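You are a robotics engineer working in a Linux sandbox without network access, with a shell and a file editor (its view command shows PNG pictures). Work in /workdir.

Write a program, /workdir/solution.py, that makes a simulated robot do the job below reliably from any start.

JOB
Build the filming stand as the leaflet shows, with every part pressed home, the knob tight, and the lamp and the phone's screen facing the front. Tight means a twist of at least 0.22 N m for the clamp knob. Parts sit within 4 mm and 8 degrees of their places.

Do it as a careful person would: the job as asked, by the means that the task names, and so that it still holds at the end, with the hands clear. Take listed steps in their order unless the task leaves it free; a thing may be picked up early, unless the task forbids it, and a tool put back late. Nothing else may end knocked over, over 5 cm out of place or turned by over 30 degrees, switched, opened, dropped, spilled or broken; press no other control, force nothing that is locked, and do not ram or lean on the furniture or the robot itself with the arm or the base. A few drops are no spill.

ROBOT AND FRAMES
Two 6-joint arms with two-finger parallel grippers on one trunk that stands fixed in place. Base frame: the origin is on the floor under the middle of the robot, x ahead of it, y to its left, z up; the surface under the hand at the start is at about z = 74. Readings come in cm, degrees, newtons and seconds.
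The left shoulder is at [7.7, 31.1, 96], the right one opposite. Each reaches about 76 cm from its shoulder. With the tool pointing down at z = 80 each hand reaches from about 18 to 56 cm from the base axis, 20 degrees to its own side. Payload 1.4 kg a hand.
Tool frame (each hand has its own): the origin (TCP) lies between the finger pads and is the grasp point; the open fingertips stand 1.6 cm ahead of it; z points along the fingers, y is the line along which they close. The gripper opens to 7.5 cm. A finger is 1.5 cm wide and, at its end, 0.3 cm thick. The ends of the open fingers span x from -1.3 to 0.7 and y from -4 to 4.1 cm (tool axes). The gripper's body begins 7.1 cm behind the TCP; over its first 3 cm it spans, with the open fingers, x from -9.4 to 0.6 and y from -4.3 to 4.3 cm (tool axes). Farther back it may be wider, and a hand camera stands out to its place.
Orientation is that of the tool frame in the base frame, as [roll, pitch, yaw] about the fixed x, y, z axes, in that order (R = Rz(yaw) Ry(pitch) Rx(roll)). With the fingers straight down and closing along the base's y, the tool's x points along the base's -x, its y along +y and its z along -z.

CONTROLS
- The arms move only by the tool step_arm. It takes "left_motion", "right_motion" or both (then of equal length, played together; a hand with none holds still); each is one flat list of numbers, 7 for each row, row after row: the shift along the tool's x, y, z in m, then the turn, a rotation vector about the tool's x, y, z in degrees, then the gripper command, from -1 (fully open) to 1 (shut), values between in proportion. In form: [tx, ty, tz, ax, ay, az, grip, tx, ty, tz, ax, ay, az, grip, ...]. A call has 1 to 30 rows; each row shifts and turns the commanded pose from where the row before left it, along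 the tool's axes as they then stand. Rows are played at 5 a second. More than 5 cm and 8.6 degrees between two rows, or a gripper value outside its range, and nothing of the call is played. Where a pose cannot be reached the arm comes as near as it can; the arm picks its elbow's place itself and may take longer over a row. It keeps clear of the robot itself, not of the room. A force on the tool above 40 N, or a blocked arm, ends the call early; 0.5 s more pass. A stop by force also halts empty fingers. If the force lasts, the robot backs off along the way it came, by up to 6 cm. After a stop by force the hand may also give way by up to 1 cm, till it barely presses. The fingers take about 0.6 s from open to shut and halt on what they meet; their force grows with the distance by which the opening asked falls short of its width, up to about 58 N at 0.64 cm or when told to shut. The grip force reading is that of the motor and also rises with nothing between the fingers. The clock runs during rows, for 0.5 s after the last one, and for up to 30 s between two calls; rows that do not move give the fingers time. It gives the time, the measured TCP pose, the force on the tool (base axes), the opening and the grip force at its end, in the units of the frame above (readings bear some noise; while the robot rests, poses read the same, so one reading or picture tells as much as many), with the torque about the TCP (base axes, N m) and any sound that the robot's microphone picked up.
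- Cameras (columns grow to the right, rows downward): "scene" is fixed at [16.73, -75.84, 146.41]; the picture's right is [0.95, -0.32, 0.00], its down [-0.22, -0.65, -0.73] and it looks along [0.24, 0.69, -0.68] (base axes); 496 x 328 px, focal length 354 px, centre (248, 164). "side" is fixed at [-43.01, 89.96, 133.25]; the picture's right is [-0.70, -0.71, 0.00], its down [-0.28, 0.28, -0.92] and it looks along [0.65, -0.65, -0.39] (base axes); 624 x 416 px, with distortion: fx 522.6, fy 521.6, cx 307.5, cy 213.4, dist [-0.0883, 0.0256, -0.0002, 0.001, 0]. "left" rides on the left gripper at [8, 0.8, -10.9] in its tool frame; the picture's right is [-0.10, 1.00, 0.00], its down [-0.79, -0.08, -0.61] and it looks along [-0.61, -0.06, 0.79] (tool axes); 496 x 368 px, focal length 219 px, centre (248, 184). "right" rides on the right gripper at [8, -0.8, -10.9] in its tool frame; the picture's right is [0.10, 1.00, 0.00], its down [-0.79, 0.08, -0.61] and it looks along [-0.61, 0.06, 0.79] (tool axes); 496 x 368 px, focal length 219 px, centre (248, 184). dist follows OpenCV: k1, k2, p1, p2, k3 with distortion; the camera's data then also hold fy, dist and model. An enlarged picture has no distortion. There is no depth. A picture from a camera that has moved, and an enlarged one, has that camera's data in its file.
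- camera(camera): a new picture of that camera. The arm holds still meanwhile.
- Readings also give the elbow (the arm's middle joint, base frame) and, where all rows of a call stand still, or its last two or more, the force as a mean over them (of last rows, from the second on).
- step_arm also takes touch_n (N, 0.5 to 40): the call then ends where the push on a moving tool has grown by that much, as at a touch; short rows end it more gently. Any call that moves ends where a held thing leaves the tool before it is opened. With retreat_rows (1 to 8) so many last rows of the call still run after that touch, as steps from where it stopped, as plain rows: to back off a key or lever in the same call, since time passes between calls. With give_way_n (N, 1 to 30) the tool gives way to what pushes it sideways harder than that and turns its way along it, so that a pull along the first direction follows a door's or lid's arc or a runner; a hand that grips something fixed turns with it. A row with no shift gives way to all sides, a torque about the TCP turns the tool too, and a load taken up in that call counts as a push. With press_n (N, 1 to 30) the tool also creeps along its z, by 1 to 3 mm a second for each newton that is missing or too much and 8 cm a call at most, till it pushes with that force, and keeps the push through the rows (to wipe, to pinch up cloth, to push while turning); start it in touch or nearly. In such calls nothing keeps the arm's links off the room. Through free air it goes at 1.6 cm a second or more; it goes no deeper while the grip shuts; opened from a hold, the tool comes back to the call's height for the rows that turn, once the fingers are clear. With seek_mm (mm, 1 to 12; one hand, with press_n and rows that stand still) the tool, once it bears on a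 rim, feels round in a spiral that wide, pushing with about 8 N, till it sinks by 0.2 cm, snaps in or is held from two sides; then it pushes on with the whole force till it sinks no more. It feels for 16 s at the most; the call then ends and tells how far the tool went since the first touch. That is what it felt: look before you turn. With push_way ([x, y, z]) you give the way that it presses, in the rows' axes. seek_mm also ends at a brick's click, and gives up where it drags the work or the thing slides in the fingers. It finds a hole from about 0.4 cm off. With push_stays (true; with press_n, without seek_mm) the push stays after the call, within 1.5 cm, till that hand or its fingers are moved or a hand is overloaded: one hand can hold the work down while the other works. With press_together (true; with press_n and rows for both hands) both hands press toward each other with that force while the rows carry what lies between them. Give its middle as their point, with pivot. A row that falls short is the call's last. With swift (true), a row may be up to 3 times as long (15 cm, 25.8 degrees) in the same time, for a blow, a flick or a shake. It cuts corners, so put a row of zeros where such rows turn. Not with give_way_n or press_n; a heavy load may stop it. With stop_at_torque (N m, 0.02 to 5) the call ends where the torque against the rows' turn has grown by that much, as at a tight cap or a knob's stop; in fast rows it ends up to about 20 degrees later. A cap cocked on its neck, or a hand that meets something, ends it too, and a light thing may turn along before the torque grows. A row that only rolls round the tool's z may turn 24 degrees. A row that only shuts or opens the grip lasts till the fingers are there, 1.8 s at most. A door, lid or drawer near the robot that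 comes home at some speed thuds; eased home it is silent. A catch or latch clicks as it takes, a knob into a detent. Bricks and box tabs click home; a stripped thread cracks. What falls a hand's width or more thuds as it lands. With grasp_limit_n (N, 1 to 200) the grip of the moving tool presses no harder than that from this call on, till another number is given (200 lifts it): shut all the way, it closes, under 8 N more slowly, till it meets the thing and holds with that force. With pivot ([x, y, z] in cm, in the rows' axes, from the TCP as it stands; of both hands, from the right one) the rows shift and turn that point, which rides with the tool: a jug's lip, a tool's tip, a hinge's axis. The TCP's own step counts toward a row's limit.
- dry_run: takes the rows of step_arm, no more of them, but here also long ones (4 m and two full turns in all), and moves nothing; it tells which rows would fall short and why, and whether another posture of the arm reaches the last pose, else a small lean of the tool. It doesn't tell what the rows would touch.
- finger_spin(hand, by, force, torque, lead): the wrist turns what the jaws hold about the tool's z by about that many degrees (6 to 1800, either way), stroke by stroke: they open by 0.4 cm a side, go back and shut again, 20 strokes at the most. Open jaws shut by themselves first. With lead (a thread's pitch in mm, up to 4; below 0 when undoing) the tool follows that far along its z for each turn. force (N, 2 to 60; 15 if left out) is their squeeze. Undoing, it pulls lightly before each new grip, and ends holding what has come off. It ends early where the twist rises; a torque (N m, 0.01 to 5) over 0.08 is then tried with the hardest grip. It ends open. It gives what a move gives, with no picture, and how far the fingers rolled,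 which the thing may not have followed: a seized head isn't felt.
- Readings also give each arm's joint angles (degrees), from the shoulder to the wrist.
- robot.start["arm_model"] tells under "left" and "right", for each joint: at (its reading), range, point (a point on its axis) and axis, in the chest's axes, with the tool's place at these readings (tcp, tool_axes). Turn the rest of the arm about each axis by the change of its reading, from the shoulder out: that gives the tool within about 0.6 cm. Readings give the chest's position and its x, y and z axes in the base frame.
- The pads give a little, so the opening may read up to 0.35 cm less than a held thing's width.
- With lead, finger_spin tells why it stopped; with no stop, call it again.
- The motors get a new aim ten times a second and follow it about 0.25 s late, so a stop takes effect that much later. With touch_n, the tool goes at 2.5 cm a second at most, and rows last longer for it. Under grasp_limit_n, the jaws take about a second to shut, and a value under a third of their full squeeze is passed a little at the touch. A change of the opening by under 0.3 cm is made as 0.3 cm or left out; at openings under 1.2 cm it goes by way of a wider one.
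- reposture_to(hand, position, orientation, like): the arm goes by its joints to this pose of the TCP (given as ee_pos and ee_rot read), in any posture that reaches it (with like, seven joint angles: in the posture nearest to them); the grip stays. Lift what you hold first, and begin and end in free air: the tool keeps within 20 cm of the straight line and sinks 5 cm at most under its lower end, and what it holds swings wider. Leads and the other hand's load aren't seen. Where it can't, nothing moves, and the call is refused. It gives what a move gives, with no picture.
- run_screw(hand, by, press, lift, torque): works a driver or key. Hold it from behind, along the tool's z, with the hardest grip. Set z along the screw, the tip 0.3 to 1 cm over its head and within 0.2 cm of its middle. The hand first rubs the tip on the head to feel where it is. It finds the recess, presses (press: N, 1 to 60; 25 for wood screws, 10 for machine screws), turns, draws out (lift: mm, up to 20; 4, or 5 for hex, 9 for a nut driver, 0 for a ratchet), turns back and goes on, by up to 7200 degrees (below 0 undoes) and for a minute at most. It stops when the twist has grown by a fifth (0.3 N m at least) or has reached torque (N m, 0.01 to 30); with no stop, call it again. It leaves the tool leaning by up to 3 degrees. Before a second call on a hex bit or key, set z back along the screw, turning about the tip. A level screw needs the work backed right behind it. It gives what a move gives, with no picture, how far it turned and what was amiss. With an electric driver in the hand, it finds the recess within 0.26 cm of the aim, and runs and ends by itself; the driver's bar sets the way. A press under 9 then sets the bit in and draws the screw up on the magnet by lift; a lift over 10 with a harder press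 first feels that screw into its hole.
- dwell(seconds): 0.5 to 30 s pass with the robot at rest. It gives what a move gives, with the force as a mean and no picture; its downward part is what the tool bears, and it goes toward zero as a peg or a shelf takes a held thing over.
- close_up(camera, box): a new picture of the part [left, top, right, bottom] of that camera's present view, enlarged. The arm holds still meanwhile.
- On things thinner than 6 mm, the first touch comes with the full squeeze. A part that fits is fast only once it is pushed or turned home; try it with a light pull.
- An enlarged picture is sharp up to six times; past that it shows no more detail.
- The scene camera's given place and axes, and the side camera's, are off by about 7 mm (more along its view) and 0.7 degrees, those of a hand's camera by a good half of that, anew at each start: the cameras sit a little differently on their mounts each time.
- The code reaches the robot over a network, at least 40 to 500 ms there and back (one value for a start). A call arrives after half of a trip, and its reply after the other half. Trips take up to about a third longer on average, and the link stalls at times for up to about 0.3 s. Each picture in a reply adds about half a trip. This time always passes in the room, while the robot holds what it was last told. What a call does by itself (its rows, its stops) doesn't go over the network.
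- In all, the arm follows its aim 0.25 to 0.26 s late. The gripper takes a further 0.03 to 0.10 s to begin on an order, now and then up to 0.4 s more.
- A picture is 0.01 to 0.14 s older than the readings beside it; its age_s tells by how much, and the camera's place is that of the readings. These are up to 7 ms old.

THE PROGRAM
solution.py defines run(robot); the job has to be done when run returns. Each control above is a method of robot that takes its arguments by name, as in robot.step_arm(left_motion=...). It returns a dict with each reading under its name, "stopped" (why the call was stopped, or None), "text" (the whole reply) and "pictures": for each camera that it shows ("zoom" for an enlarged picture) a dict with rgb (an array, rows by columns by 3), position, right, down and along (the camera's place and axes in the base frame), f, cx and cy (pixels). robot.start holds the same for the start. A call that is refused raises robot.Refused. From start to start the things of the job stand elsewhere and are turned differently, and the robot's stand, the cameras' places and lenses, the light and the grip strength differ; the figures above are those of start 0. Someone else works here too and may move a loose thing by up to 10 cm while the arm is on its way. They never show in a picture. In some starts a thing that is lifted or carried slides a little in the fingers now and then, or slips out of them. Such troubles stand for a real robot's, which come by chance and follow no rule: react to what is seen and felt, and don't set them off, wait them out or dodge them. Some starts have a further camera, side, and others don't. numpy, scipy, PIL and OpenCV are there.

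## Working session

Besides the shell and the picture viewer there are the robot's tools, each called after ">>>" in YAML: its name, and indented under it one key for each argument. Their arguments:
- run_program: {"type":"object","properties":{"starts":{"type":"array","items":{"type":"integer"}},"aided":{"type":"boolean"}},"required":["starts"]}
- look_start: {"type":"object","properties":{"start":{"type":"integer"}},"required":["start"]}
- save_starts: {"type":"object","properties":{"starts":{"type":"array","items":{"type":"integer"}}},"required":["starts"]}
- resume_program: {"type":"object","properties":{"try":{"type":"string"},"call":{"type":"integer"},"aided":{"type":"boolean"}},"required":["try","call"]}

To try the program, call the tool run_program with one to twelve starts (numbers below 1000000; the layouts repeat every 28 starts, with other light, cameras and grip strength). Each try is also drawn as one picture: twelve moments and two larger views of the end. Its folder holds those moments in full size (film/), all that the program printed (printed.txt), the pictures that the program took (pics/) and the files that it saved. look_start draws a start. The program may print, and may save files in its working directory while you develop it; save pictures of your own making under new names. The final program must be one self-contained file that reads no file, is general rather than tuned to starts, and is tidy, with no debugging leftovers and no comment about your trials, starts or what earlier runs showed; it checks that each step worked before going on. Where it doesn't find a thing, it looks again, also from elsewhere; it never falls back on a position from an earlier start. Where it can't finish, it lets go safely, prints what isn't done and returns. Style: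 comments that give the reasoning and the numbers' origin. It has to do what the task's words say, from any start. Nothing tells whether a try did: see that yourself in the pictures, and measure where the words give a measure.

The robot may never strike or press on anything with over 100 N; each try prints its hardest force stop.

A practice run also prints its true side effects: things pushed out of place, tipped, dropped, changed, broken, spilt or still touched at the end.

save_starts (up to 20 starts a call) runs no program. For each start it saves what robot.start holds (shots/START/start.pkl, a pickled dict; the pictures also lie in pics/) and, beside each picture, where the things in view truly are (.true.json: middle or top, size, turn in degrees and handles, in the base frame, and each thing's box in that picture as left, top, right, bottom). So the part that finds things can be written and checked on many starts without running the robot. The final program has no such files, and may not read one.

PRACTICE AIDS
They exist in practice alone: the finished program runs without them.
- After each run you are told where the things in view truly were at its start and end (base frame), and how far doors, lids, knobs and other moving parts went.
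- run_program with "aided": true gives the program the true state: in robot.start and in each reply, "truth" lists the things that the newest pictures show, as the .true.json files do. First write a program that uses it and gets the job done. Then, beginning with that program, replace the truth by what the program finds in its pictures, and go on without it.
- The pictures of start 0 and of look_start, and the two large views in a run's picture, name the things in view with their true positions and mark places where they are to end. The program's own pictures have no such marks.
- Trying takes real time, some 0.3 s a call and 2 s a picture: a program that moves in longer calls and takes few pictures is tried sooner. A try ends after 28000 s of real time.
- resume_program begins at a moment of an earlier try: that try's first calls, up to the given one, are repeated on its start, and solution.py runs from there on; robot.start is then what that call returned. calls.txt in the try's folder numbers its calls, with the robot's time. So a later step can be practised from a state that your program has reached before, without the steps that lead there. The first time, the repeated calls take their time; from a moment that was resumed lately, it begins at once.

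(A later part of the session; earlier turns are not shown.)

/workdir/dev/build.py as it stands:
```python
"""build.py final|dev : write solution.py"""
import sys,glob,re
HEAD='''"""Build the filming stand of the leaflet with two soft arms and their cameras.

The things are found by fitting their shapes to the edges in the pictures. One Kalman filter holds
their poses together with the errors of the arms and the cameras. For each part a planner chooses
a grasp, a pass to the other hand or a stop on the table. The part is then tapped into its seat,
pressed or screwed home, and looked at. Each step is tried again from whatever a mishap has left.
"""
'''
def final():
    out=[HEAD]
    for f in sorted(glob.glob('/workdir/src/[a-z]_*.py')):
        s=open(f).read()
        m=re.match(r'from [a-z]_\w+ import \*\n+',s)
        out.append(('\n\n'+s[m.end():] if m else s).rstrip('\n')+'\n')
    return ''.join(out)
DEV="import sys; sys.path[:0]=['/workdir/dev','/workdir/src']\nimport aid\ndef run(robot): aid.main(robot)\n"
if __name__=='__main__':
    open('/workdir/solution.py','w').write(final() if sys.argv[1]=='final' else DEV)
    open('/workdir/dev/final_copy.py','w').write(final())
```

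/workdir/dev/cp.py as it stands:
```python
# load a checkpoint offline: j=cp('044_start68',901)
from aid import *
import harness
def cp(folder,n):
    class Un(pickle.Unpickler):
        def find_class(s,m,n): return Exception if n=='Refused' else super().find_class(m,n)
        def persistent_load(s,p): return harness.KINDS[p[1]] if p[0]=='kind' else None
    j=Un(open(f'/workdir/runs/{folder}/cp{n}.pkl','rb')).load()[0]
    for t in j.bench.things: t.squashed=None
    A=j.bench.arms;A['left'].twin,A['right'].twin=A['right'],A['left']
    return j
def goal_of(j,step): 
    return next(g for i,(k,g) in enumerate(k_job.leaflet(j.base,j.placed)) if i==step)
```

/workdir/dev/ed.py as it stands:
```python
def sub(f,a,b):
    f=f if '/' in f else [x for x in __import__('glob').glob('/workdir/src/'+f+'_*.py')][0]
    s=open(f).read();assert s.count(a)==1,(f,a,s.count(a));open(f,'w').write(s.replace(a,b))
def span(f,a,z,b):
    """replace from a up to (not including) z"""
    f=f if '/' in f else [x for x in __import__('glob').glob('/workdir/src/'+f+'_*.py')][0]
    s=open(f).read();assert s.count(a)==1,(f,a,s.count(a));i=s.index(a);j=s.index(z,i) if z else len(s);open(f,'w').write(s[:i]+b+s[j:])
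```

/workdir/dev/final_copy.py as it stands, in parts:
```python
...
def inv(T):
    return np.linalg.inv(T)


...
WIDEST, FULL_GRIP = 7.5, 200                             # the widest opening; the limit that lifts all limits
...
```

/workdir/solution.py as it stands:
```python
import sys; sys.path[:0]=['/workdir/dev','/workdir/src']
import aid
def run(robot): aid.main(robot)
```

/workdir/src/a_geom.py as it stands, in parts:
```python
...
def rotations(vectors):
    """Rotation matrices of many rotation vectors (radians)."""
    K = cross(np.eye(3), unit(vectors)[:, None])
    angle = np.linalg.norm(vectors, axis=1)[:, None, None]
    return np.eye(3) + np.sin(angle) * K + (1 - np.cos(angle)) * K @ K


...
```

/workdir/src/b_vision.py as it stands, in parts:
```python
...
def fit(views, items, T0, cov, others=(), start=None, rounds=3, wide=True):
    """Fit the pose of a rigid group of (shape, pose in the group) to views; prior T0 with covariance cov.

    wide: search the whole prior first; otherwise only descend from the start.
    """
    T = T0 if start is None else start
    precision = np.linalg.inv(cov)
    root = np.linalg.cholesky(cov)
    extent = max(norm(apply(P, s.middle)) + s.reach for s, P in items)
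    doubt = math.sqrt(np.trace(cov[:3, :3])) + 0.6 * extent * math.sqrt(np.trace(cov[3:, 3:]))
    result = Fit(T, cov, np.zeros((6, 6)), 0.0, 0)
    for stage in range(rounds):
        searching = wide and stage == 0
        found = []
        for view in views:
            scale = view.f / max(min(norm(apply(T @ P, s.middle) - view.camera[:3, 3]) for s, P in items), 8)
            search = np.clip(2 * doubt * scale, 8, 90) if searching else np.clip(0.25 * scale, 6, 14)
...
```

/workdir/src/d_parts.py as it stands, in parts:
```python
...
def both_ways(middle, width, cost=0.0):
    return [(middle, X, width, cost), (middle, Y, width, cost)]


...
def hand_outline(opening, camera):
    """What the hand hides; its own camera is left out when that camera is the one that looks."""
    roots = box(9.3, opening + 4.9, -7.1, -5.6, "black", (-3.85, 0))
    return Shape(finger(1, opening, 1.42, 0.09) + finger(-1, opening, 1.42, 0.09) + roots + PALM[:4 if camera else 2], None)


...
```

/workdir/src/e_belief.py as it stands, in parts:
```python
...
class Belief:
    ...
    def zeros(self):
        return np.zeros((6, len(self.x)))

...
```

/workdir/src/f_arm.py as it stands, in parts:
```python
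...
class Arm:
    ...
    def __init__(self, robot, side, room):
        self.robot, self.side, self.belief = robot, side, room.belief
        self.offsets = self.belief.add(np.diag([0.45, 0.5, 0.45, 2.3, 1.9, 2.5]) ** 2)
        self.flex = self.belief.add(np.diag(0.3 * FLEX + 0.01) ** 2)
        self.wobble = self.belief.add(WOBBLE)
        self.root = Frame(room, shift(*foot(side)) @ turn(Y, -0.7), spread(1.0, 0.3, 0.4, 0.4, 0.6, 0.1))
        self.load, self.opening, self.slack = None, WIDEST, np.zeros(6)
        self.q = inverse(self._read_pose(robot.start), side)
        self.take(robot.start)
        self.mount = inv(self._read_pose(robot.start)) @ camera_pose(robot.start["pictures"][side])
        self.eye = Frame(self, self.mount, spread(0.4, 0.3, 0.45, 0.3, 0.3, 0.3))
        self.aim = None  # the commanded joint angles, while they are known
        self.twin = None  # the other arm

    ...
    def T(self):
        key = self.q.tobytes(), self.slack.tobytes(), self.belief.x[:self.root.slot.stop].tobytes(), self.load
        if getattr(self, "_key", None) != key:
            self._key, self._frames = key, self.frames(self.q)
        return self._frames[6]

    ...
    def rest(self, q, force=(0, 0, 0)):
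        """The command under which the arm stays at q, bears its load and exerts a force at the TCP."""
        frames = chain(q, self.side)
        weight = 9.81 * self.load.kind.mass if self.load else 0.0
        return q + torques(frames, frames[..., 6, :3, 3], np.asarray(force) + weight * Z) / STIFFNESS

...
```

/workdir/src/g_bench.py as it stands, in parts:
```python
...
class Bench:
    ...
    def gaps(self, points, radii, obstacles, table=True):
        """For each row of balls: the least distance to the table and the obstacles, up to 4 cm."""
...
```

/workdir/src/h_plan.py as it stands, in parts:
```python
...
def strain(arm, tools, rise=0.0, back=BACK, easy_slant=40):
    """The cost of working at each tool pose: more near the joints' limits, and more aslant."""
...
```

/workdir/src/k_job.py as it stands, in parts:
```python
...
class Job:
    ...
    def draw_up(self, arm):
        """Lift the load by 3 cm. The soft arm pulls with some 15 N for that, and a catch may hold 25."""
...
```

```bash
cd /workdir && ./py dev/build.py final && wc solution.py && python3 - <<'E'
import ast,re,collections
s=open('/workdir/solution.py').read();t=ast.parse(s)
words=collections.Counter(re.findall(r'\w+',s))
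defs=[n.name for n in ast.walk(t) if isinstance(n,(ast.FunctionDef,ast.ClassDef))]
print('unused defs',[d for d in defs if words[d]==1])
names={n.id for n in ast.walk(t) if isinstance(n,ast.Name) and isinstance(n.ctx,ast.Store)}
print('unused names',[n for n in names if words[n]==1])
attrs={n.attr for n in ast.walk(t) if isinstance(n,ast.Attribute) and isinstance(n.ctx,ast.Store)}
print('unused attrs',[n for n in attrs if words[n]==1])
print([l for l in s.splitlines() if l.startswith(('import','from'))])
print('max line',max(map(len,s.splitlines())),sum(len(l)>140 for l in s.splitlines()))
for i,l in enumerate(s.splitlines()):
    if re.search(r'(?i)\b(trial|run \d|start \d|earlier run|debug|todo|truth|open\(|pickle|practice)',l): print(i,l[:150])
E
grep -n "print(" solution.py | cut -c1-160
```

```text
  3158  21914 175233 solution.py
unused defs ['__getitem__', '__len__']
unused names []
unused attrs ['item']
['import contextlib', 'import functools', 'import itertools', 'import math', 'import cv2', 'import numpy as np', 'from scipy.spatial import ConvexHull, cKDTree']
max line 151 4
422         trials = leaders[np.arange(count) % len(leaders)]
423         trials[len(leaders):] += scale * RANDOM.standard_normal((count - len(leaders), 6)) @ root.T
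424         cells = np.clip(np.rint(trials @ J.T / cell), -40, 40).astype(int) + 40
425         score = table[rows, cells].mean(1) - 0.004 * (((trials - mean) @ precision) * (trials - mean)).sum(1)
426         leaders = trials[np.argsort(-score)[:keep]]
2149             trials = np.repeat(poses, 40, 0)
2150             noise = RANDOM.normal(size=(len(trials), 5)) * (RANDOM.random((len(trials), 5)) < 0.6)
2152             centres = apply(trials, middle[None])[:, 0] + step * noise[:, :3] * (1, 1, 0)
2153             trials[:, :3, :3] = rotations(noise[:, [3, 4, 2]] * (0.15 * scale * lean, 0.15 * scale * lean, step / reach)) @ trials[:, :3, :3]
2154             trials[:, :3, 3] = centres - trials[:, :3, :3] @ middle
2155             trials = self.dropped(kind, trials)
2156             scores = self.judge(kind, trials, 0.6 * step).reshape(-1, 40)
2157             poses = trials.reshape(-1, 40, 4, 4)[np.arange(len(poses)), scores.argmax(1)]
2355:                print(f"Leaving out a view: {trouble}.")
2825:            return print(f"Leaving out a view: {trouble}.")
3095:                print(f"Trying again: {trouble}.")
3151:        print("The stand is built and checked.")
3153:        print(f"Giving up: {trouble}. Not done:", ", ".join(kind.name for step, kind in enumerate(ORDER) if step not in job.done))
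3158:        print(f"The hands are not clear: {trouble}.")
```

```bash
cd /workdir && (timeout 250 ./py dev/kin.py 3 17 2>&1 | cut -c1-150 | tail -6)
```

```text
3 L put L put R put L L L |shut R |colu R L |slee L |shor L |slee L |long L* put L |slee L |medi L |clam L stroke40 |crad R L |lamp R L |micr R put R 
17 R put L L |shut R |colu R L |slee L |shor L |slee L |long L put L |slee L |medi L |clam L stroke40 |crad R |lamp R L |micr R* put R L |phon R |wind
```

```bash
cd /workdir && wc -l solution.py && head -12 solution.py && awk 'length>140{print FILENAME": "FNR": "length}' src/*.py; grep -n "\.item\b" src/*.py | cut -c1-160; cat resume.txt
```

```text
3158 solution.py
"""Build the filming stand of the leaflet with two soft arms and their cameras.

The things are found by fitting their shapes to the edges in the pictures. One Kalman filter holds
their poses together with the errors of the arms and the cameras. For each part a planner chooses
a grasp, a pass to the other hand or a stop on the table. The part is then tapped into its seat,
pressed or screwed home, and looked at. Each step is tried again from whatever a mishap has left.
"""
import contextlib
import functools
import itertools
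import math

src/d_parts.py: 77: 145
src/h_plan.py: 232: 149
src/h_plan.py: 390: 151
src/i_search.py: 261: 141
src/b_vision.py:82:        self.points, self.item, self.index = rows[:, :3], rows[:, 10].astype(int), rows[:, 11].astype(int)
057_start208 881
```

```bash
cd /workdir && sed -n 62,100p src/b_vision.py; sed -n 77p src/d_parts.py; sed -n '232p;390p' src/h_plan.py; sed -n 261p src/i_search.py; grep -n "\.index\b\|\.item\b" src/*.py dev/harness.py dev/aid.py | cut -c1-140
```

```text
    PEAKS = 5

    def __init__(self, view, items, others, search, gap):
        """search: how far to look to either side (pixels); gap: spacing of the points (pixels)."""
        self.view = view
        eye = view.camera[:3, 3]
        parts = []
        for k, (shape, T) in enumerate(items):
            scale = view.f / max(norm(apply(T, shape.middle) - eye), 5)
            points, along, out, index = shape.outline(apply(inv(T), eye), max(1, round(gap / scale / shape.step)))
            points = apply(T, points)
            seen = view.unhidden(points, list(others) + items[:k] + items[k + 1:])
            dark = np.isin(shape.colour[index], ("black", "dark"))
            parts.append(np.c_[points, along @ T[:3, :3].T, out @ T[:3, :3].T, dark, np.full(len(index), k), index][seen])
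        rows = np.vstack(parts)
        pixels = view.project(rows[:, :3])
        tangent = view.project(rows[:, :3] + 0.01 * rows[:, 3:6]) - pixels
        # Edges that run almost along the line of sight are too short to measure.
        keep = np.linalg.norm(tangent, axis=1) * np.linalg.norm(rows[:, :3] - eye, axis=1) > 0.003 * view.f
        rows, self.pixels, tangent = rows[keep], pixels[keep], unit(tangent[keep])
        self.points, self.item, self.index = rows[:, :3], rows[:, 10].astype(int), rows[:, 11].astype(int)
        self.normal = tangent[:, ::-1] * (1, -1)
        self.count = len(rows)
        if self.count:
            outward = ((view.project(self.points + 0.01 * rows[:, 6:9]) - self.pixels) * self.normal).sum(1)
            self.rim = np.abs(rows[:, 6:9]).sum(1) > 0
            self._find(tangent, np.sign(outward) * rows[:, 9], search, gap)

    def _find(self, tangent, brighter, search, gap):
        pitch = 1 if search <= 30 else 2
        steps = np.arange(-int(search / pitch) - 2, int(search / pitch) + 3) * pitch
        line = self.pixels[:, None] + steps[:, None] * self.normal[:, None]
        sigma = 0.8 * pitch
        # Three parallel lines average the grain away along the edge.
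        colours = sum(self.view.sample(line + k * min(gap / 3, 2.5) * tangent[:, None], sigma) for k in (-1, 0, 1)) / 3
        slope = colours[:, 2:] - colours[:, :-2]
        size = np.sqrt((slope ** 2).mean(2))
        left, mid, right = size[:, :-2], size[:, 1:-1], size[:, 2:]
        # An edge counts in full when it stands well above the grain and above 6 % of the brightness.
              grips=[g for z, cost in ((1.1, 1.5), (4, 0.8), (6, 0.3), (8, 0), (10, 0.2), (12.4, 0.6)) for g in both_ways((0, 0, z), 2.0, cost)])
                    row[left] = np.minimum(row[left], self.bench.gaps(points, HAND[:, 3], [(hand_outline(round(width, 1), True), np.eye(4))], False))
                later += [(taker, S @ G, width, cost + np.where(poses[:, 2, :3] @ rest[2, :3] > 0.99, strain(taker, poses @ S @ G, 2.5), np.inf), cost)
            trials[:, :3, :3] = rotations(noise[:, [3, 4, 2]] * (0.15 * scale * lean, 0.15 * scale * lean, step / reach)) @ trials[:, :3, :3]
src/b_vision.py:82:        self.points, self.item, self.index = rows[:, :3], rows[:, 10].astype(int), rows[:, 11].astype(int)
```

```bash
cd /workdir && sed -n 386,393p src/h_plan.py; grep -n "\.rim\b" src/*.py dev/harness.py| cut -c1-120; cat > /tmp/e1.py <<'E'
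from ed import *
sub('b','''dark, np.full(len(index), k), index][seen])''','''dark][seen])''')
sub('b','''        self.points, self.item, self.index = rows[:, :3], rows[:, 10].astype(int), rows[:, 11].astype(int)
        self.normal = tangent[:, ::-1] * (1, -1)
        self.count = len(rows)
''','''        self.points, self.normal, self.count = rows[:, :3], tangent[:, ::-1] * (1, -1), len(rows)
''')
sub('d','''(12.4, 0.6)) for g in both_ways((0, 0, z), 2.0, cost)])''','''(12.4, 0.6))
                     for g in both_ways((0, 0, z), 2.0, cost)])''')
sub('h','''                    row[left] = np.minimum(row[left], self.bench.gaps(points, HAND[:, 3], [(hand_outline(round(width, 1), True), np.eye(4))], False))''',
'''                    other = [(hand_outline(round(width, 1), True), np.eye(4))]
                    row[left] = np.minimum(row[left], self.bench.gaps(points, HAND[:, 3], other, False))''')
sub('i','''            trials[:, :3, :3] = rotations(noise[:, [3, 4, 2]] * (0.15 * scale * lean, 0.15 * scale * lean, step / reach)) @ trials[:, :3, :3]
''','''            tilt = 0.15 * scale * lean
            trials[:, :3, :3] = rotations(noise[:, [3, 4, 2]] * (tilt, tilt, step / reach)) @ trials[:, :3, :3]
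''')
E
./py /tmp/e1.py; sed -n 218,236p src/h_plan.py | cut -c1-150
```

```text
                holds = holds.costing(holds.costs + self.crowding([(tools, np.minimum(holds.widths + 1.1, WIDEST))], []))
                holds = holds[finite(np.where(slant(tools) < 35, holds.costs, np.inf))]
                holds = holds.costing(self.values(taker, kind, holds, goal, obstacles) if goal and len(holds) else holds.costs)
                holds = holds[holds.varied(8, kind)]
                later += [(taker, S @ G, width, cost + np.where(poses[:, 2, :3] @ rest[2, :3] > 0.99, strain(taker, poses @ S @ G, 2.5), np.inf), cost)
                          for G, width, cost in zip(holds.poses, holds.widths, holds.costs) for S in kind.symmetries[::1 + kind.turns // 6]]
        if not later or not len(poses):
            return None
src/b_vision.py:87:            self.rim = np.abs(rows[:, 6:9]).sum(1) > 0
        best, rows = costs.argmin(0), np.arange(len(holds))
        return costs[best, rows] + 3 * np.clip((sight - 25) / 10, 0, 1) + 12 * askew, kind.symmetries[best], shorts[best, rows]

    # ---- from hand to hand

    def clashing(self, gives, takes):
        """For each pair of holds: the cost of the two hands' nearness as one comes in and the other leaves."""
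        gap = np.full((len(gives), len(takes)), 4.0)
        gap[gives.poses[:, :3, 2] @ takes.poses[:, :3, 2].T > 0.6] = 0
        for still, moving, table in ((gives, takes, gap), (takes, gives, gap.T)):
            for row, T, width in zip(table, still.poses, still.widths):
                for back in (0, 2, 5):
                    left = np.flatnonzero(row > 0.35)
                    points = apply(inv(T) @ moving.poses[left] @ shift(z=-back), hand_points(np.minimum(moving.widths[left] + 1.6, WIDEST)))
                    other = [(hand_outline(round(width, 1), True), np.eye(4))]
                    row[left] = np.minimum(row[left], self.bench.gaps(points, HAND[:, 3], other, False))
        return np.where(gap > 0.35, 0.6 / np.maximum(gap, 0.35), np.inf)

    def passing(self, giver, kind, gives, takes, count):
```

```bash
cd /workdir && cat > /tmp/e1.py <<'E'
from ed import *
sub('b','''            self.rim = np.abs(rows[:, 6:9]).sum(1) > 0
''','')
sub('h','''                later += [(taker, S @ G, width, cost + np.where(poses[:, 2, :3] @ rest[2, :3] > 0.99, strain(taker, poses @ S @ G, 2.5), np.inf), cost)
''','''                alike = poses[:, 2, :3] @ rest[2, :3] > 0.99
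                later += [(taker, S @ G, width, cost + np.where(alike, strain(taker, poses @ S @ G, 2.5), np.inf), cost)
''')
E
./py /tmp/e1.py; grep -n "\.rim\b" src/*.py dev/harness.py dev/aid.py | head -3; ./py dev/build.py final; python3 - <<'E'
import ast,re,collections
s=open('/workdir/solution.py').read();t=ast.parse(s)
st={n.attr for n in ast.walk(t) if isinstance(n,ast.Attribute) and isinstance(n.ctx,ast.Store)}
ld={n.attr for n in ast.walk(t) if isinstance(n,ast.Attribute) and isinstance(n.ctx,ast.Load)}
print('attrs never read',st-ld)
for f in ast.walk(t):
    if isinstance(f,ast.FunctionDef):
        S={n.id for n in ast.walk(f) if isinstance(n,ast.Name) and isinstance(n.ctx,ast.Store)}|{a.arg for a in f.args.args}
        L={n.id for n in ast.walk(f) if isinstance(n,ast.Name) and isinstance(n.ctx,ast.Load)}
        if S-L-{'_','self'}: print(f.name,S-L-{'_','self'})
ms=[f.name for c in ast.walk(t) if isinstance(c,ast.ClassDef) for f in c.body if isinstance(f,ast.FunctionDef)]
print('methods never used',[m for m in ms if m not in ld and not m.startswith('__')])
top=[n.name for n in t.body if isinstance(n,(ast.FunctionDef,ast.ClassDef))]+[x.id for n in t.body if isinstance(n,ast.Assign) for tg in n.targets for x in ast.walk(tg) if isinstance(x,ast.Name)]
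L={n.id for n in ast.walk(t) if isinstance(n,ast.Name) and isinstance(n.ctx,ast.Load)}
print('top never used',[x for x in top if x not in L],'dups',[k for k,v in collections.Counter(top).items() if v>1])
E
timeout 200 ./py dev/kin.py 5 2>&1 | cut -c1-200 | tail -3; timeout 200 ./py dev/f2.py 212 | head -1
```

```text
attrs never read {'_key'}
fit {'root'}
jacobian {'point'}
look_for_hang {'tally'}
methods never used []
top never used [] dups []
5 L put L put R L L |shut R |colu R L |slee L |shor L |slee L |long L |slee L |medi L |clam L stroke41 |crad R* L |lamp R |micr R L |phon R |wind R L L 29s
059_start212 facing 0.23 score 0.31 True
```

```bash
cd /workdir && cat > /tmp/e1.py <<'E'
from ed import *
sub('b','''    precision = np.linalg.inv(cov)
    root = np.linalg.cholesky(cov)
    extent''','''    precision = np.linalg.inv(cov)
    extent''')
sub('f','''        if getattr(self, "_key", None) != key:''','''        if self._key != key:''')
sub('f','''        self.load, self.opening, self.slack = None, WIDEST, np.zeros(6)
''','''        self.load, self.opening, self.slack = None, WIDEST, np.zeros(6)
        self._key = self._frames = None  # the last true frames, and what they were reckoned from
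''')
E
./py /tmp/e1.py; ./py dev/build.py final; timeout 200 ./py dev/f2.py 212 | head -1; python3 -c "
import importlib.util,sys
sp=importlib.util.spec_from_file_location('s','/workdir/solution.py');m=importlib.util.module_from_spec(sp);sp.loader.exec_module(m);print('ok',m.run)"; rm -rf /tmp/src_bak6; cp -r src /tmp/src_bak6; : > resume.txt
```

```text
059_start212 facing 0.23 score 0.31 True
ok <function run at 0x7f770af6dee0>
```

>>> run_program:
  starts: [216,217]
  aided: false

```text
start 216: the program ran to its end; ended at 1995 s after 1057 calls; force stops 0; side effects: none; picture: runs/060_start216/film.png
truly, at the start (base frame, cm): stand base middle [47.7, -13.2, 76.3], turned -87.0 degrees; spacer sleeve middle [60.6, 2.1, 75.5], turned -177.0 degrees; short stand arm middle [53.9, 8.3, 75.6], turned 116.0 degrees; spacer sleeve middle [31.3, -12.3, 75.5], turned -91.0 degrees; long stand arm middle [56.9, 19.8, 75.6], turned -6.0 degrees; spacer sleeve middle [32.2, 14.9, 75.5], turned 87.0 degrees; medium stand arm middle [34.2, 25.9, 75.6], turned -159.0 degrees; phone middle [53.3, -32.0, 78.6], turned -179.0 degrees; shutter remote middle [42.4, -57.2, 75.4], turned 65.0 degrees; square column middle [39.1, -38.9, 75.9], turned -27.0 degrees; clamp knob middle [36.3, -33.3, 75.6], turned 1.0 degrees; microphone middle [41.7, -33.4, 75.7], turned -106.0 degrees; foam windscreen middle [64.1, -21.8, 76.1], turned -51.0 degrees; video lamp middle [44.2, -61.8, 75.1], turned -27.0 degrees; phone cradle middle [64.2, -39.3, 75.5], turned -4.0 degrees; work board middle [46.9, -16.1, 74.3], turned -89.0 degrees
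truly, at the end (base frame, cm): stand base middle [33.5, 11.8, 76.3], turned -87.0 degrees; spacer sleeve middle [36.0, 11.9, 86.9], turned -178.0 degrees; short stand arm middle [35.9, 15.4, 81.2], turned -87.0 degrees; spacer sleeve middle [36.0, 11.9, 79.3], turned -179.0 degrees; long stand arm middle [36.2, 6.4, 85.0], turned -88.0 degrees; spacer sleeve middle [36.0, 11.9, 83.1], turned 93.0 degrees; medium stand arm middle [32.3, 11.8, 88.8], turned -89.0 degrees; phone middle [28.0, 11.7, 93.8], turned -89.0 degrees; shutter remote middle [30.4, 4.7, 76.7], turned 93.0 degrees; square column middle [36.0, 11.9, 83.6], turned -177.0 degrees; clamp knob middle [36.0, 11.9, 90.8], turned -8.0 degrees; microphone middle [35.7, 19.4, 83.9], turned -88.0 degrees; foam windscreen middle [35.7, 19.4, 86.1], turned -57.0 degrees; video lamp middle [36.4, 0.4, 88.0], turned -87.0 degrees; phone cradle middle [28.0, 11.8, 90.1], turned 91.0 degrees
The stand is built and checked.

start 217: the program ran to its end; ended at 2121 s after 1174 calls; force stops 0; side effects: none; picture: runs/060_start217/film.png
truly, at the start (base frame, cm): stand base middle [52.8, 3.8, 76.3], turned 74.0 degrees; spacer sleeve middle [45.0, 24.1, 75.5], turned -36.0 degrees; short stand arm middle [66.3, 9.3, 75.6], turned 88.0 degrees; spacer sleeve middle [38.8, 5.4, 75.5], turned 88.0 degrees; long stand arm middle [52.4, 39.1, 75.6], turned 76.0 degrees; spacer sleeve middle [61.9, 37.4, 75.5], turned 134.0 degrees; medium stand arm middle [33.5, 26.6, 75.6], turned 163.0 degrees; phone middle [57.5, -12.2, 78.6], turned -178.0 degrees; shutter remote middle [35.5, -22.5, 75.4], turned -142.0 degrees; square column middle [68.4, 0.6, 75.8], turned 19.0 degrees; clamp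 knob middle [40.6, -13.8, 75.6], turned 2.0 degrees; microphone middle [65.6, -37.5, 75.6], turned -161.0 degrees; foam windscreen middle [43.4, -43.5, 75.5], turned -82.0 degrees; video lamp middle [58.2, -40.2, 75.4], turned 115.0 degrees; phone cradle middle [56.5, -21.1, 75.5], turned 176.0 degrees; work board middle [50.9, 3.6, 74.3], turned -88.0 degrees
truly, at the end (base frame, cm): stand base middle [38.4, 14.9, 76.3], turned -90.0 degrees; spacer sleeve middle [40.9, 14.9, 79.3], turned 1.0 degrees; short stand arm middle [40.9, 18.4, 81.2], turned -89.0 degrees; spacer sleeve middle [40.9, 15.0, 86.9], turned 0.0 degrees; long stand arm middle [40.9, 9.4, 85.0], turned -90.0 degrees; spacer sleeve middle [41.0, 14.9, 83.1], turned 91.0 degrees; medium stand arm middle [37.2, 15.0, 88.8], turned -90.0 degrees; phone middle [32.9, 15.0, 93.8], turned -89.0 degrees; shutter remote middle [35.0, 8.0, 76.7], turned -90.0 degrees; square column middle [40.9, 15.0, 83.6], turned -89.0 degrees; clamp knob middle [40.9, 15.0, 90.8], turned 22.0 degrees; microphone middle [40.8, 22.4, 83.9], turned 91.0 degrees; foam windscreen middle [40.8, 22.4, 86.1], turned 77.0 degrees; video lamp middle [41.0, 3.4, 88.0], turned -90.0 degrees; phone cradle middle [32.9, 15.0, 90.1], turned -89.0 degrees
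Trying again: the fingers did not close on the column as planned.
Trying again: no free way for the left arm.
Trying again: no free way for the left arm.
The stand is built and checked.
```

View /workdir/runs/060_start217/film.png

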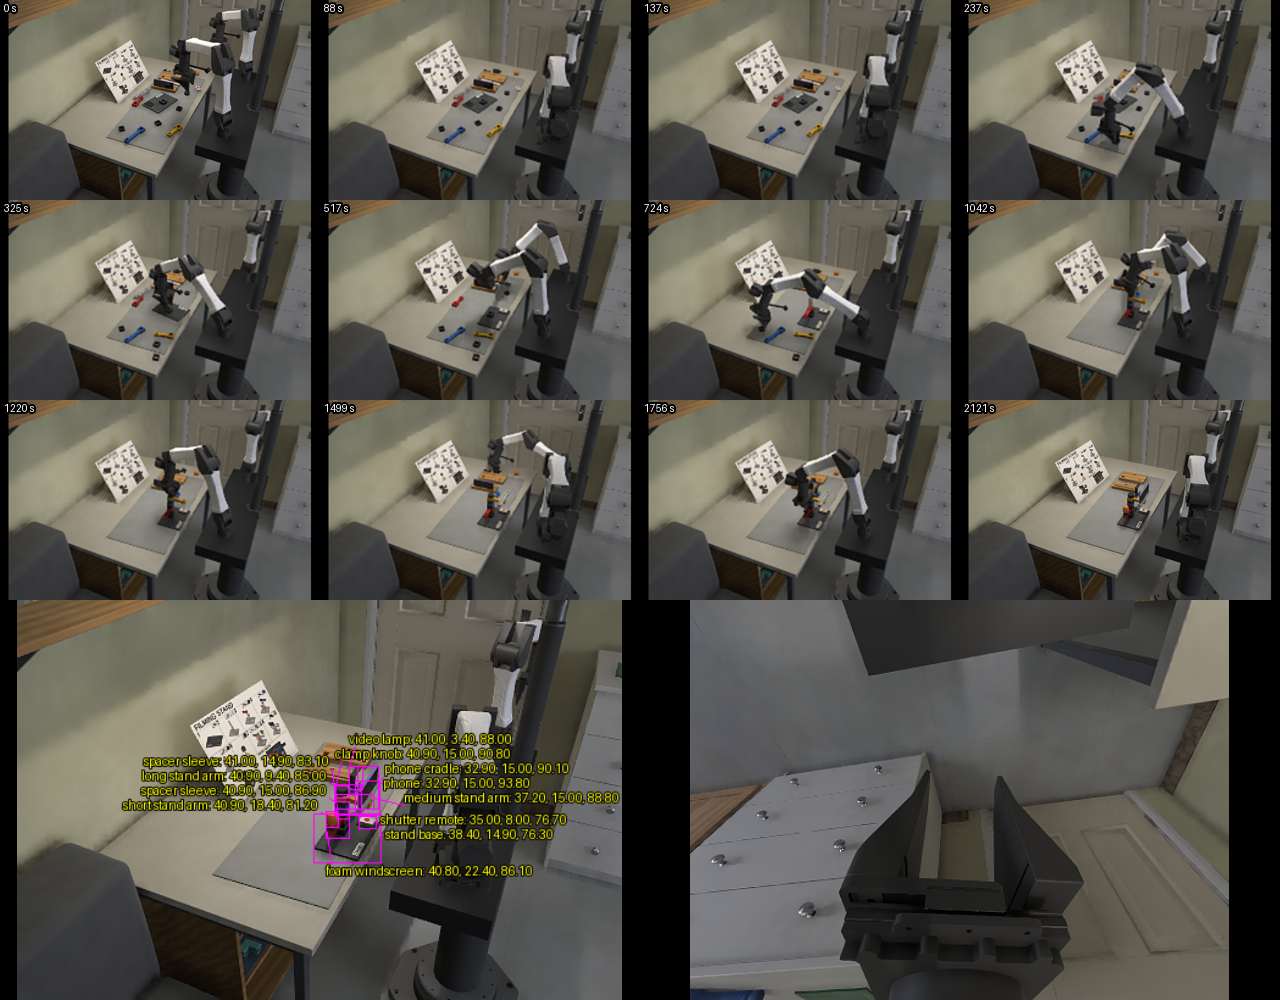

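```bash
cd /workdir; for s in 216 217; do grep -c . runs/060_start$s/calls.txt; grep -i "snap\|pop\|thud\|crack\|stop" runs/060_start$s/calls.txt | cut -c1-140 | head -14; done; head -5 runs/060_start217/calls.txt | cut -c1-150
```

```text
1057
1174
1 0.1 s close_up
2 1.1 s reposture_to
3 7.2 s step_arm
4 7.3 s close_up
5 8.3 s reposture_to
```

```bash
cd /workdir && ./py dev/build.py dev && cat solution.py
```

```text
import sys; sys.path[:0]=['/workdir/dev','/workdir/src']
import aid
def run(robot): aid.main(robot)
```

>>> run_program:
  starts: [218,219,220,221,222,223]
  aided: false

```text
start 218: the program ran to its end; ended at 1968 s after 1063 calls; force stops 0; side effects: none; picture: runs/061_start218/film.png
truly, at the start (base frame, cm): stand base middle [46.0, -15.7, 76.3], turned -168.0 degrees; spacer sleeve middle [38.4, 6.1, 75.5], turned 7.0 degrees; short stand arm middle [61.7, 8.3, 75.6], turned 111.0 degrees; spacer sleeve middle [30.4, 26.2, 75.5], turned 4.0 degrees; long stand arm middle [49.1, 26.2, 75.6], turned 6.0 degrees; spacer sleeve middle [36.5, 29.2, 75.5], turned 159.0 degrees; medium stand arm middle [45.3, 14.5, 75.6], turned 70.0 degrees; phone middle [51.0, -27.6, 78.6], turned -180.0 degrees; shutter remote middle [26.9, -33.6, 75.2], turned -174.0 degrees; square column middle [61.6, -19.6, 75.6], turned -131.0 degrees; clamp knob middle [34.0, -28.7, 75.6], turned 0.0 degrees; microphone middle [57.5, -51.4, 75.7], turned 10.0 degrees; foam windscreen middle [27.6, -25.4, 76.1], turned -56.0 degrees; video lamp middle [50.0, -57.9, 75.1], turned 149.0 degrees; phone cradle middle [51.0, -31.4, 77.1], turned 0.0 degrees; work board middle [44.9, -11.7, 74.3], turned -90.0 degrees
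truly, at the end (base frame, cm): stand base middle [35.7, 12.6, 76.3], turned -86.0 degrees; spacer sleeve middle [38.2, 12.8, 86.9], turned -87.0 degrees; short stand arm middle [38.0, 16.2, 81.2], turned -87.0 degrees; spacer sleeve middle [38.1, 12.7, 79.3], turned 93.0 degrees; long stand arm middle [38.4, 7.3, 85.0], turned -87.0 degrees; spacer sleeve middle [38.2, 12.7, 83.1], turned 93.0 degrees; medium stand arm middle [34.4, 12.6, 88.8], turned -88.0 degrees; phone middle [30.2, 12.5, 93.8], turned -87.0 degrees; shutter remote middle [32.7, 5.5, 76.7], turned -86.0 degrees; square column middle [38.2, 12.8, 83.6], turned 4.0 degrees; clamp knob middle [38.1, 12.8, 90.8], turned -50.0 degrees; microphone middle [37.7, 20.2, 83.9], turned -177.0 degrees; foam windscreen middle [37.7, 20.2, 86.1], turned -26.0 degrees; video lamp middle [38.7, 1.3, 88.0], turned -87.0 degrees; phone cradle middle [30.2, 12.5, 90.1], turned 93.0 degrees
Trying again: no free way for the left arm.
Trying again: the sleeve is not where it was.
The stand is built and checked.

start 219: the program ran to its end; ended at 2316 s after 1133 calls; force stops 0; side effects: none; picture: runs/061_start219/film.png
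truly, at the start (base frame, cm): stand base middle [49.9, 12.0, 76.3], turned 16.0 degrees; spacer sleeve middle [38.3, 41.3, 75.5], turned 47.0 degrees; short stand arm middle [31.5, 19.0, 75.6], turned -32.0 degrees; spacer sleeve middle [29.2, 7.8, 75.5], turned -82.0 degrees; long stand arm middle [58.7, 36.0, 75.6], turned -179.0 degrees; spacer sleeve middle [29.1, 42.4, 75.5], turned 114.0 degrees; medium stand arm middle [39.3, 33.5, 75.6], turned 87.0 degrees; phone middle [51.1, -10.3, 78.6], turned 179.0 degrees; shutter remote middle [38.2, -35.9, 75.4], turned 83.0 degrees; square column middle [63.6, -5.2, 75.7], turned -38.0 degrees; clamp knob middle [36.0, -8.5, 75.6], turned 160.0 degrees; microphone middle [38.7, -20.8, 75.7], turned -165.0 degrees; foam windscreen middle [32.5, -28.9, 76.1], turned -12.0 degrees; video lamp middle [49.8, -30.3, 78.7], turned -91.0 degrees; phone cradle middle [51.1, -14.1, 77.1], turned -1.0 degrees; work board middle [45.4, 5.8, 74.3], turned -91.0 degrees
truly, at the end (base frame, cm): stand base middle [35.5, 12.0, 76.3], turned -89.0 degrees; spacer sleeve middle [38.0, 12.0, 83.1], turned -89.0 degrees; short stand arm middle [38.0, 15.5, 81.2], turned -89.0 degrees; spacer sleeve middle [38.1, 12.1, 79.3], turned -179.0 degrees; long stand arm middle [38.1, 6.5, 85.0], turned -89.0 degrees; spacer sleeve middle [38.0, 12.1, 86.9], turned 1.0 degrees; medium stand arm middle [34.3, 12.0, 88.8], turned -90.0 degrees; phone middle [30.0, 12.0, 93.8], turned -89.0 degrees; shutter remote middle [32.2, 5.1, 76.7], turned 91.0 degrees; square column middle [38.0, 12.0, 83.6], turned -89.0 degrees; clamp knob middle [38.0, 12.0, 90.8], turned 156.0 degrees; microphone middle [37.9, 19.5, 83.9], turned -90.0 degrees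; foam windscreen middle [37.9, 19.5, 86.1], turned -77.0 degrees; video lamp middle [38.2, 0.5, 88.0], turned -89.0 degrees; phone cradle middle [30.0, 12.0, 90.1], turned 90.0 degrees
Trying again: the sleeve is not where it was.
Trying again: the clamp knob is not where it was.
The stand is built and checked.

start 220: the program ran to its end; ended at 2653 s after 1147 calls; force stops 2, the hardest at 40 N; side effects: rig cradle on the floor; picture: runs/061_start220/film.png
truly, at the start (base frame, cm): stand base middle [46.2, -3.3, 76.3], turned -90.0 degrees; spacer sleeve middle [37.4, 35.9, 75.5], turned 41.0 degrees; short stand arm middle [62.5, 28.1, 75.6], turned 10.0 degrees; spacer sleeve middle [31.8, 5.9, 75.5], turned 20.0 degrees; long stand arm middle [52.5, 15.8, 75.6], turned 126.0 degrees; spacer sleeve middle [35.8, 21.7, 75.5], turned -126.0 degrees; medium stand arm middle [45.2, 33.3, 75.6], turned 17.0 degrees; phone middle [52.3, -19.3, 78.6], turned -180.0 degrees; shutter remote middle [35.3, -35.4, 75.4], turned -82.0 degrees; square column middle [32.5, -30.0, 75.9], turned 176.0 degrees; clamp knob middle [35.3, -20.4, 75.6], turned 0.0 degrees; microphone middle [34.8, -42.7, 75.7], turned -124.0 degrees; foam windscreen middle [61.7, -12.8, 76.1], turned 166.0 degrees; video lamp middle [49.5, -47.3, 75.4], turned -110.0 degrees; phone cradle middle [57.1, -27.6, 75.5], turned 173.0 degrees; work board middle [46.2, -3.3, 74.3], turned -90.0 degrees
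truly, at the end (base frame, cm): stand base middle [36.9, 12.9, 76.3], turned -87.0 degrees; spacer sleeve middle [39.4, 13.0, 83.1], turned 3.0 degrees; short stand arm middle [39.2, 16.5, 81.2], turned -87.0 degrees; spacer sleeve middle [39.4, 13.1, 79.3], turned 93.0 degrees; long stand arm middle [39.7, 7.5, 85.0], turned -87.0 degrees; spacer sleeve middle [39.5, 13.1, 86.9], turned -177.0 degrees; medium stand arm middle [35.7, 12.9, 88.8], turned -87.0 degrees; phone middle [52.2, -19.1, 78.6], turned -180.0 degrees; shutter remote middle [33.8, 6.0, 76.7], turned -87.0 degrees; square column middle [39.4, 13.1, 83.6], turned -177.0 degrees; clamp knob middle [39.4, 13.1, 90.8], turned 58.0 degrees; microphone middle [34.7, -42.5, 75.7], turned -124.0 degrees; foam windscreen middle [61.6, -12.7, 76.1], turned -115.0 degrees; video lamp middle [49.5, -47.3, 75.4], turned -109.0 degrees; phone cradle middle [27.8, 35.7, 0.9], turned 75.0 degrees
Trying again: the hand was stopped short of the long arm.
Trying again: the cradle does not sit in the hand as it should.
Trying again: the cradle is not where it was.
Trying again: the cradle is nowhere to be seen.
Trying again: the cradle is nowhere to be seen.
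Trying again: the fingers did not close on the cradle as planned.
Trying again: the cradle is nowhere to be seen.
Trying again: the fingers did not close on the cradle as planned.
Trying again: the cradle is not where it was.
Trying again: the cradle is nowhere to be seen.
Giving up: nine tries have failed. Not done: cradle, lamp, microphone, phone, windscreen

start 221: the program ran to its end; ended at 2039 s after 998 calls; force stops 0; side effects: none; picture: runs/061_start221/film.png
truly, at the start (base frame, cm): stand base middle [45.4, -7.8, 76.3], turned 178.0 degrees; spacer sleeve middle [60.1, -4.3, 75.5], turned -26.0 degrees; short stand arm middle [51.3, 36.6, 75.6], turned -71.0 degrees; spacer sleeve middle [55.3, 21.8, 75.5], turned 19.0 degrees; long stand arm middle [36.3, 35.5, 75.6], turned -178.0 degrees; spacer sleeve middle [29.2, 24.5, 75.5], turned 158.0 degrees; medium stand arm middle [55.3, 6.9, 75.6], turned -27.0 degrees; phone middle [51.1, -18.8, 78.6], turned 179.0 degrees; shutter remote middle [31.0, -33.5, 75.4], turned 82.0 degrees; square column middle [29.1, -26.1, 76.0], turned 125.0 degrees; clamp knob middle [32.2, -18.9, 75.6], turned -85.0 degrees; microphone middle [64.8, -18.6, 75.1], turned 20.0 degrees; foam windscreen middle [30.4, -5.0, 76.1], turned 166.0 degrees; video lamp middle [49.7, -38.8, 78.7], turned -91.0 degrees; phone cradle middle [42.9, 6.9, 75.5], turned 143.0 degrees; work board middle [45.5, -2.7, 74.3], turned -91.0 degrees
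truly, at the end (base frame, cm): stand base middle [36.3, 10.9, 76.3], turned -86.0 degrees; spacer sleeve middle [38.7, 11.3, 90.0], turned -86.0 degrees; short stand arm middle [38.5, 14.5, 81.2], turned -86.0 degrees; spacer sleeve middle [38.8, 11.0, 83.1], turned 4.0 degrees; long stand arm middle [39.1, 5.5, 84.9], turned -86.0 degrees; spacer sleeve middle [38.7, 11.1, 79.3], turned 4.0 degrees; medium stand arm middle [37.2, -51.9, 75.0], turned -102.0 degrees; phone middle [51.1, -18.8, 78.6], turned 179.0 degrees; shutter remote middle [33.2, 3.8, 76.7], turned -86.0 degrees; square column middle [38.7, 11.0, 83.6], turned -86.0 degrees; clamp knob middle [32.2, -18.9, 75.6], turned -85.0 degrees; microphone middle [64.8, -18.6, 75.1], turned 20.0 degrees; foam windscreen middle [30.4, -4.9, 76.1], turned 94.0 degrees; video lamp middle [49.7, -38.8, 78.7], turned -91.0 degrees; phone cradle middle [39.1, 27.0, 75.5], turned 162.0 degrees
Trying again: the sleeve did not come up freely.
Trying again: the sleeve is not where it was.
Trying again: the sleeve is nowhere to be seen.
Trying again: the sleeve is nowhere to be seen.
Trying again: the sleeve is nowhere to be seen.
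Trying again: the sleeve is nowhere to be seen.
Trying again: the sleeve is nowhere to be seen.
Trying again: the sleeve is nowhere to be seen.
Trying again: the sleeve is nowhere to be seen.
Giving up: nine tries have failed. Not done: sleeve, medium arm, clamp knob, cradle, lamp, microphone, phone, windscreen

start 222: the program ran to its end; ended at 2034 s after 1026 calls; force stops 0; side effects: none; picture: runs/061_start222/film.png
truly, at the start (base frame, cm): stand base middle [52.5, -1.1, 76.3], turned -178.0 degrees; spacer sleeve middle [44.6, 35.8, 75.5], turned 146.0 degrees; short stand arm middle [64.4, 13.3, 75.6], turned -27.0 degrees; spacer sleeve middle [33.5, 29.5, 75.5], turned 81.0 degrees; long stand arm middle [41.2, 21.7, 75.6], turned -159.0 degrees; spacer sleeve middle [38.3, 38.2, 75.5], turned 55.0 degrees; medium stand arm middle [67.2, 28.1, 75.6], turned 140.0 degrees; phone middle [55.8, -14.4, 78.6], turned 179.0 degrees; shutter remote middle [36.0, -7.3, 75.4], turned -166.0 degrees; square column middle [50.1, -39.5, 75.9], turned -174.0 degrees; clamp knob middle [38.8, -14.9, 75.6], turned -1.0 degrees; microphone middle [37.5, -37.1, 75.7], turned -38.0 degrees; foam windscreen middle [33.3, 3.8, 76.1], turned -70.0 degrees; video lamp middle [54.5, -22.6, 76.5], turned 179.0 degrees; phone cradle middle [55.7, -18.1, 77.1], turned -1.0 degrees; work board middle [50.2, 1.8, 74.3], turned -91.0 degrees
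truly, at the end (base frame, cm): stand base middle [38.7, 13.7, 76.3], turned -88.0 degrees; spacer sleeve middle [41.2, 13.7, 83.1], turned 91.0 degrees; short stand arm middle [41.2, 17.2, 81.2], turned -89.0 degrees; spacer sleeve middle [41.2, 13.8, 79.3], turned 92.0 degrees; long stand arm middle [41.3, 8.2, 85.0], turned -89.0 degrees; spacer sleeve middle [41.2, 13.8, 86.9], turned -89.0 degrees; medium stand arm middle [37.5, 13.7, 88.8], turned -90.0 degrees; phone middle [55.8, -14.1, 78.6], turned 178.0 degrees; shutter remote middle [35.4, 6.8, 76.7], turned -89.0 degrees; square column middle [41.2, 13.7, 83.6], turned -88.0 degrees; clamp knob middle [41.2, 13.7, 90.8], turned 19.0 degrees; microphone middle [37.4, -36.9, 75.7], turned -38.0 degrees; foam windscreen middle [36.5, 46.5, 75.5], turned 3.0 degrees; video lamp middle [49.7, -22.4, 76.5], turned 179.0 degrees; phone cradle middle [45.5, 49.8, 74.9], turned -10.0 degrees
Trying again: the long arm is not where it was.
Trying again: the cradle is not where it was.
Trying again: the cradle is not where it was.
Trying again: the cradle is not where it was.
Trying again: the cradle is not where it was.
Trying again: the cradle is not where it was.
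Trying again: the cradle is not where it was.
Trying again: the cradle does not sit in the hand as it should.
Trying again: the stand is not where it was.
Trying again: the base is nowhere to be seen.
Giving up: nine tries have failed. Not done: cradle, lamp, microphone, phone, windscreen

start 223: the program ran to its end; ended at 1938 s after 1062 calls; force stops 1, the hardest at 40 N; side effects: none; picture: runs/061_start223/film.png
truly, at the start (base frame, cm): stand base middle [45.5, -5.3, 76.3], turned -174.0 degrees; spacer sleeve middle [64.2, 8.9, 75.3], turned -141.0 degrees; short stand arm middle [65.8, -4.4, 75.0], turned -79.0 degrees; spacer sleeve middle [29.7, -0.7, 75.5], turned 27.0 degrees; long stand arm middle [58.5, 20.9, 75.6], turned 99.0 degrees; spacer sleeve middle [30.2, 21.1, 75.5], turned 58.0 degrees; medium stand arm middle [41.7, 17.7, 75.6], turned -9.0 degrees; phone middle [50.9, -27.4, 78.6], turned 179.0 degrees; shutter remote middle [45.4, -35.9, 75.4], turned -90.0 degrees; square column middle [61.7, -18.4, 75.9], turned -26.0 degrees; clamp knob middle [35.2, -25.3, 75.6], turned 142.0 degrees; microphone middle [29.5, -52.1, 75.6], turned -178.0 degrees; foam windscreen middle [29.1, -12.2, 76.1], turned -93.0 degrees; video lamp middle [54.7, -58.4, 75.1], turned 5.0 degrees; phone cradle middle [50.8, -31.2, 77.1], turned -1.0 degrees; parts block middle [49.7, -44.4, 75.7], turned -91.0 degrees
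truly, at the end (base frame, cm): stand base middle [32.9, 15.9, 76.3], turned -91.0 degrees; spacer sleeve middle [35.4, 15.9, 86.9], turned 179.0 degrees; short stand arm middle [35.4, 19.3, 81.2], turned -91.0 degrees; spacer sleeve middle [35.4, 15.9, 79.3], turned 89.0 degrees; long stand arm middle [35.3, 10.3, 85.0], turned -91.0 degrees; spacer sleeve middle [35.4, 15.8, 83.1], turned -1.0 degrees; medium stand arm middle [31.7, 16.0, 88.8], turned -92.0 degrees; phone middle [27.4, 16.1, 93.7], turned -92.0 degrees; shutter remote middle [29.4, 9.2, 76.7], turned 89.0 degrees; square column middle [35.4, 15.8, 83.6], turned 179.0 degrees; clamp knob middle [35.4, 15.8, 90.8], turned -129.0 degrees; microphone middle [35.5, 23.3, 83.9], turned -1.0 degrees; foam windscreen middle [35.5, 23.3, 86.1], turned -102.0 degrees; video lamp middle [35.2, 4.3, 88.0], turned -91.0 degrees; phone cradle middle [27.4, 16.1, 90.1], turned 88.0 degrees
The stand is built and checked.
```

```bash
cd /workdir; ./l2 221 "STEP long arm" "" 170 | sed -n '1,60p'
```

```text
runs/061_start221
[391 t=727 cpu=86] STEP long arm 
 adopt long arm .25 clear [36. 35.5 75.6] tilt 2 1 views
 adopt long arm .34 clear [36. 35.5 75.6] tilt 1 2 views
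[395 t=738 cpu=88] GRASP long arm left cost 2.4 slant 5 at [36. 35.5 75.6] grip [-.06 -. 1.95]
 width 3.37 want 3.4 off [.01 -.05 .03 .72 .02 -.19]
 in hand [-.08 -.02 .06 .94 -.05 -.18]
 direct 1.4
[407 t=759 cpu=89] FIT left cost 1.4 slant 5 short .0
 tap[422] aim [.01 -.01] hover [-.05 -.04] land [-.03 .] h -.56 rot [.5 . -.]
 [425 t=778 cpu=90] sink off [.04 -.07 .06 .41 .07 -.01] h .06
 [429 t=782 cpu=91] left high .01 
[429 t=782 cpu=91] STEP sleeve 
 adopt sleeve .44 clear [59.8 -4.4 75.5] tilt 0 1 views
[432 t=789 cpu=92] GRASP sleeve left cost 9.1 slant 35 at [59.8 -4.4 75.5] grip [-. .4 1.77]
 width 3.12 want 3.2 off [.6 -.43 1.07 -.37 -.74 .32]
 [448 t=817.0] step_arm {} stopped: None {'left hand out of reach, approached as far as the arm can': 'row 5 (row 5: the arm is stretched; short by .3 cm and 1.0 degrees)
[448 t=817 cpu=93] SAYS Trying again: the sleeve did not come up freely.
[449 t=818 cpu=93] STEP sleeve 
 direct 2.1
 direct 3.4
 direct 4.6
 direct 3.7
[458 t=836 cpu=94] FIT left cost 3.7 slant 56 short .0
 tap[472] aim [-. .] hover [-.02 -.04] land [-.27 .03] h -.30 rot [-.7 .9 .3]
 tap[476] aim [.11 -.01] hover [.1 .03] land [.07 .07] h -.39 rot [-.4 .6 .]
 tap[482] aim [.04 -.08] hover [.17 .15] land [-.05 .2] h -.47 rot [. .6 .4]
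 [491 t=876 cpu=96] sink off [.05 .15 2.6 -1.91 .46 1.44] h 2.60
 [495 t=880 cpu=96] left high 2.57 
[495 t=880 cpu=96] GRASP sleeve left cost .9 slant 15 at [38.6 11. 89.5] grip [-.18 . 1.88]
[497 t=887 cpu=96] SAYS Trying again: the sleeve is not where it was.
[500 t=891 cpu=96] STEP sleeve afresh
 notfound sleeve .06
 adopt sleeve .17 clear [38. 11.3 86.3] tilt 6 2 views
 notfound sleeve .05
[508 t=916 cpu=98] SEEK sleeve
 notfound sleeve .06
 notfound sleeve .08
 notfound sleeve .06
 notfound sleeve .10
 notfound sleeve .11
 adopt sleeve .12 clear [37.3 -63. 75.9] tilt 54 14 views
 notfound sleeve .06
 notfound sleeve .05
[568 t=1057 cpu=108] SAYS Trying again: the sleeve is nowhere to be seen.
[569 t=1059 cpu=108] STEP sleeve 
 notfound sleeve .04
 notfound sleeve .11
[573 t=1066 cpu=109] SEEK sleeve
 notfound sleeve .05
 notfound sleeve .05
 notfound sleeve .11
 notfound sleeve .07
 notfound sleeve .11
 adopt sleeve .16 [65.8 -63. 75.8] tilt 118 14 views
 adopt sleeve .16 clear [65.9 -63. 75.9] tilt 116 1 views
 notfound sleeve .04
[631 t=1194 cpu=119] SAYS Trying again: the sleeve is nowhere to be seen.
[632 t=1196 cpu=119] STEP sleeve afresh
 adopt sleeve .14 [66. -63.1 76.] tilt 115 1 views
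```

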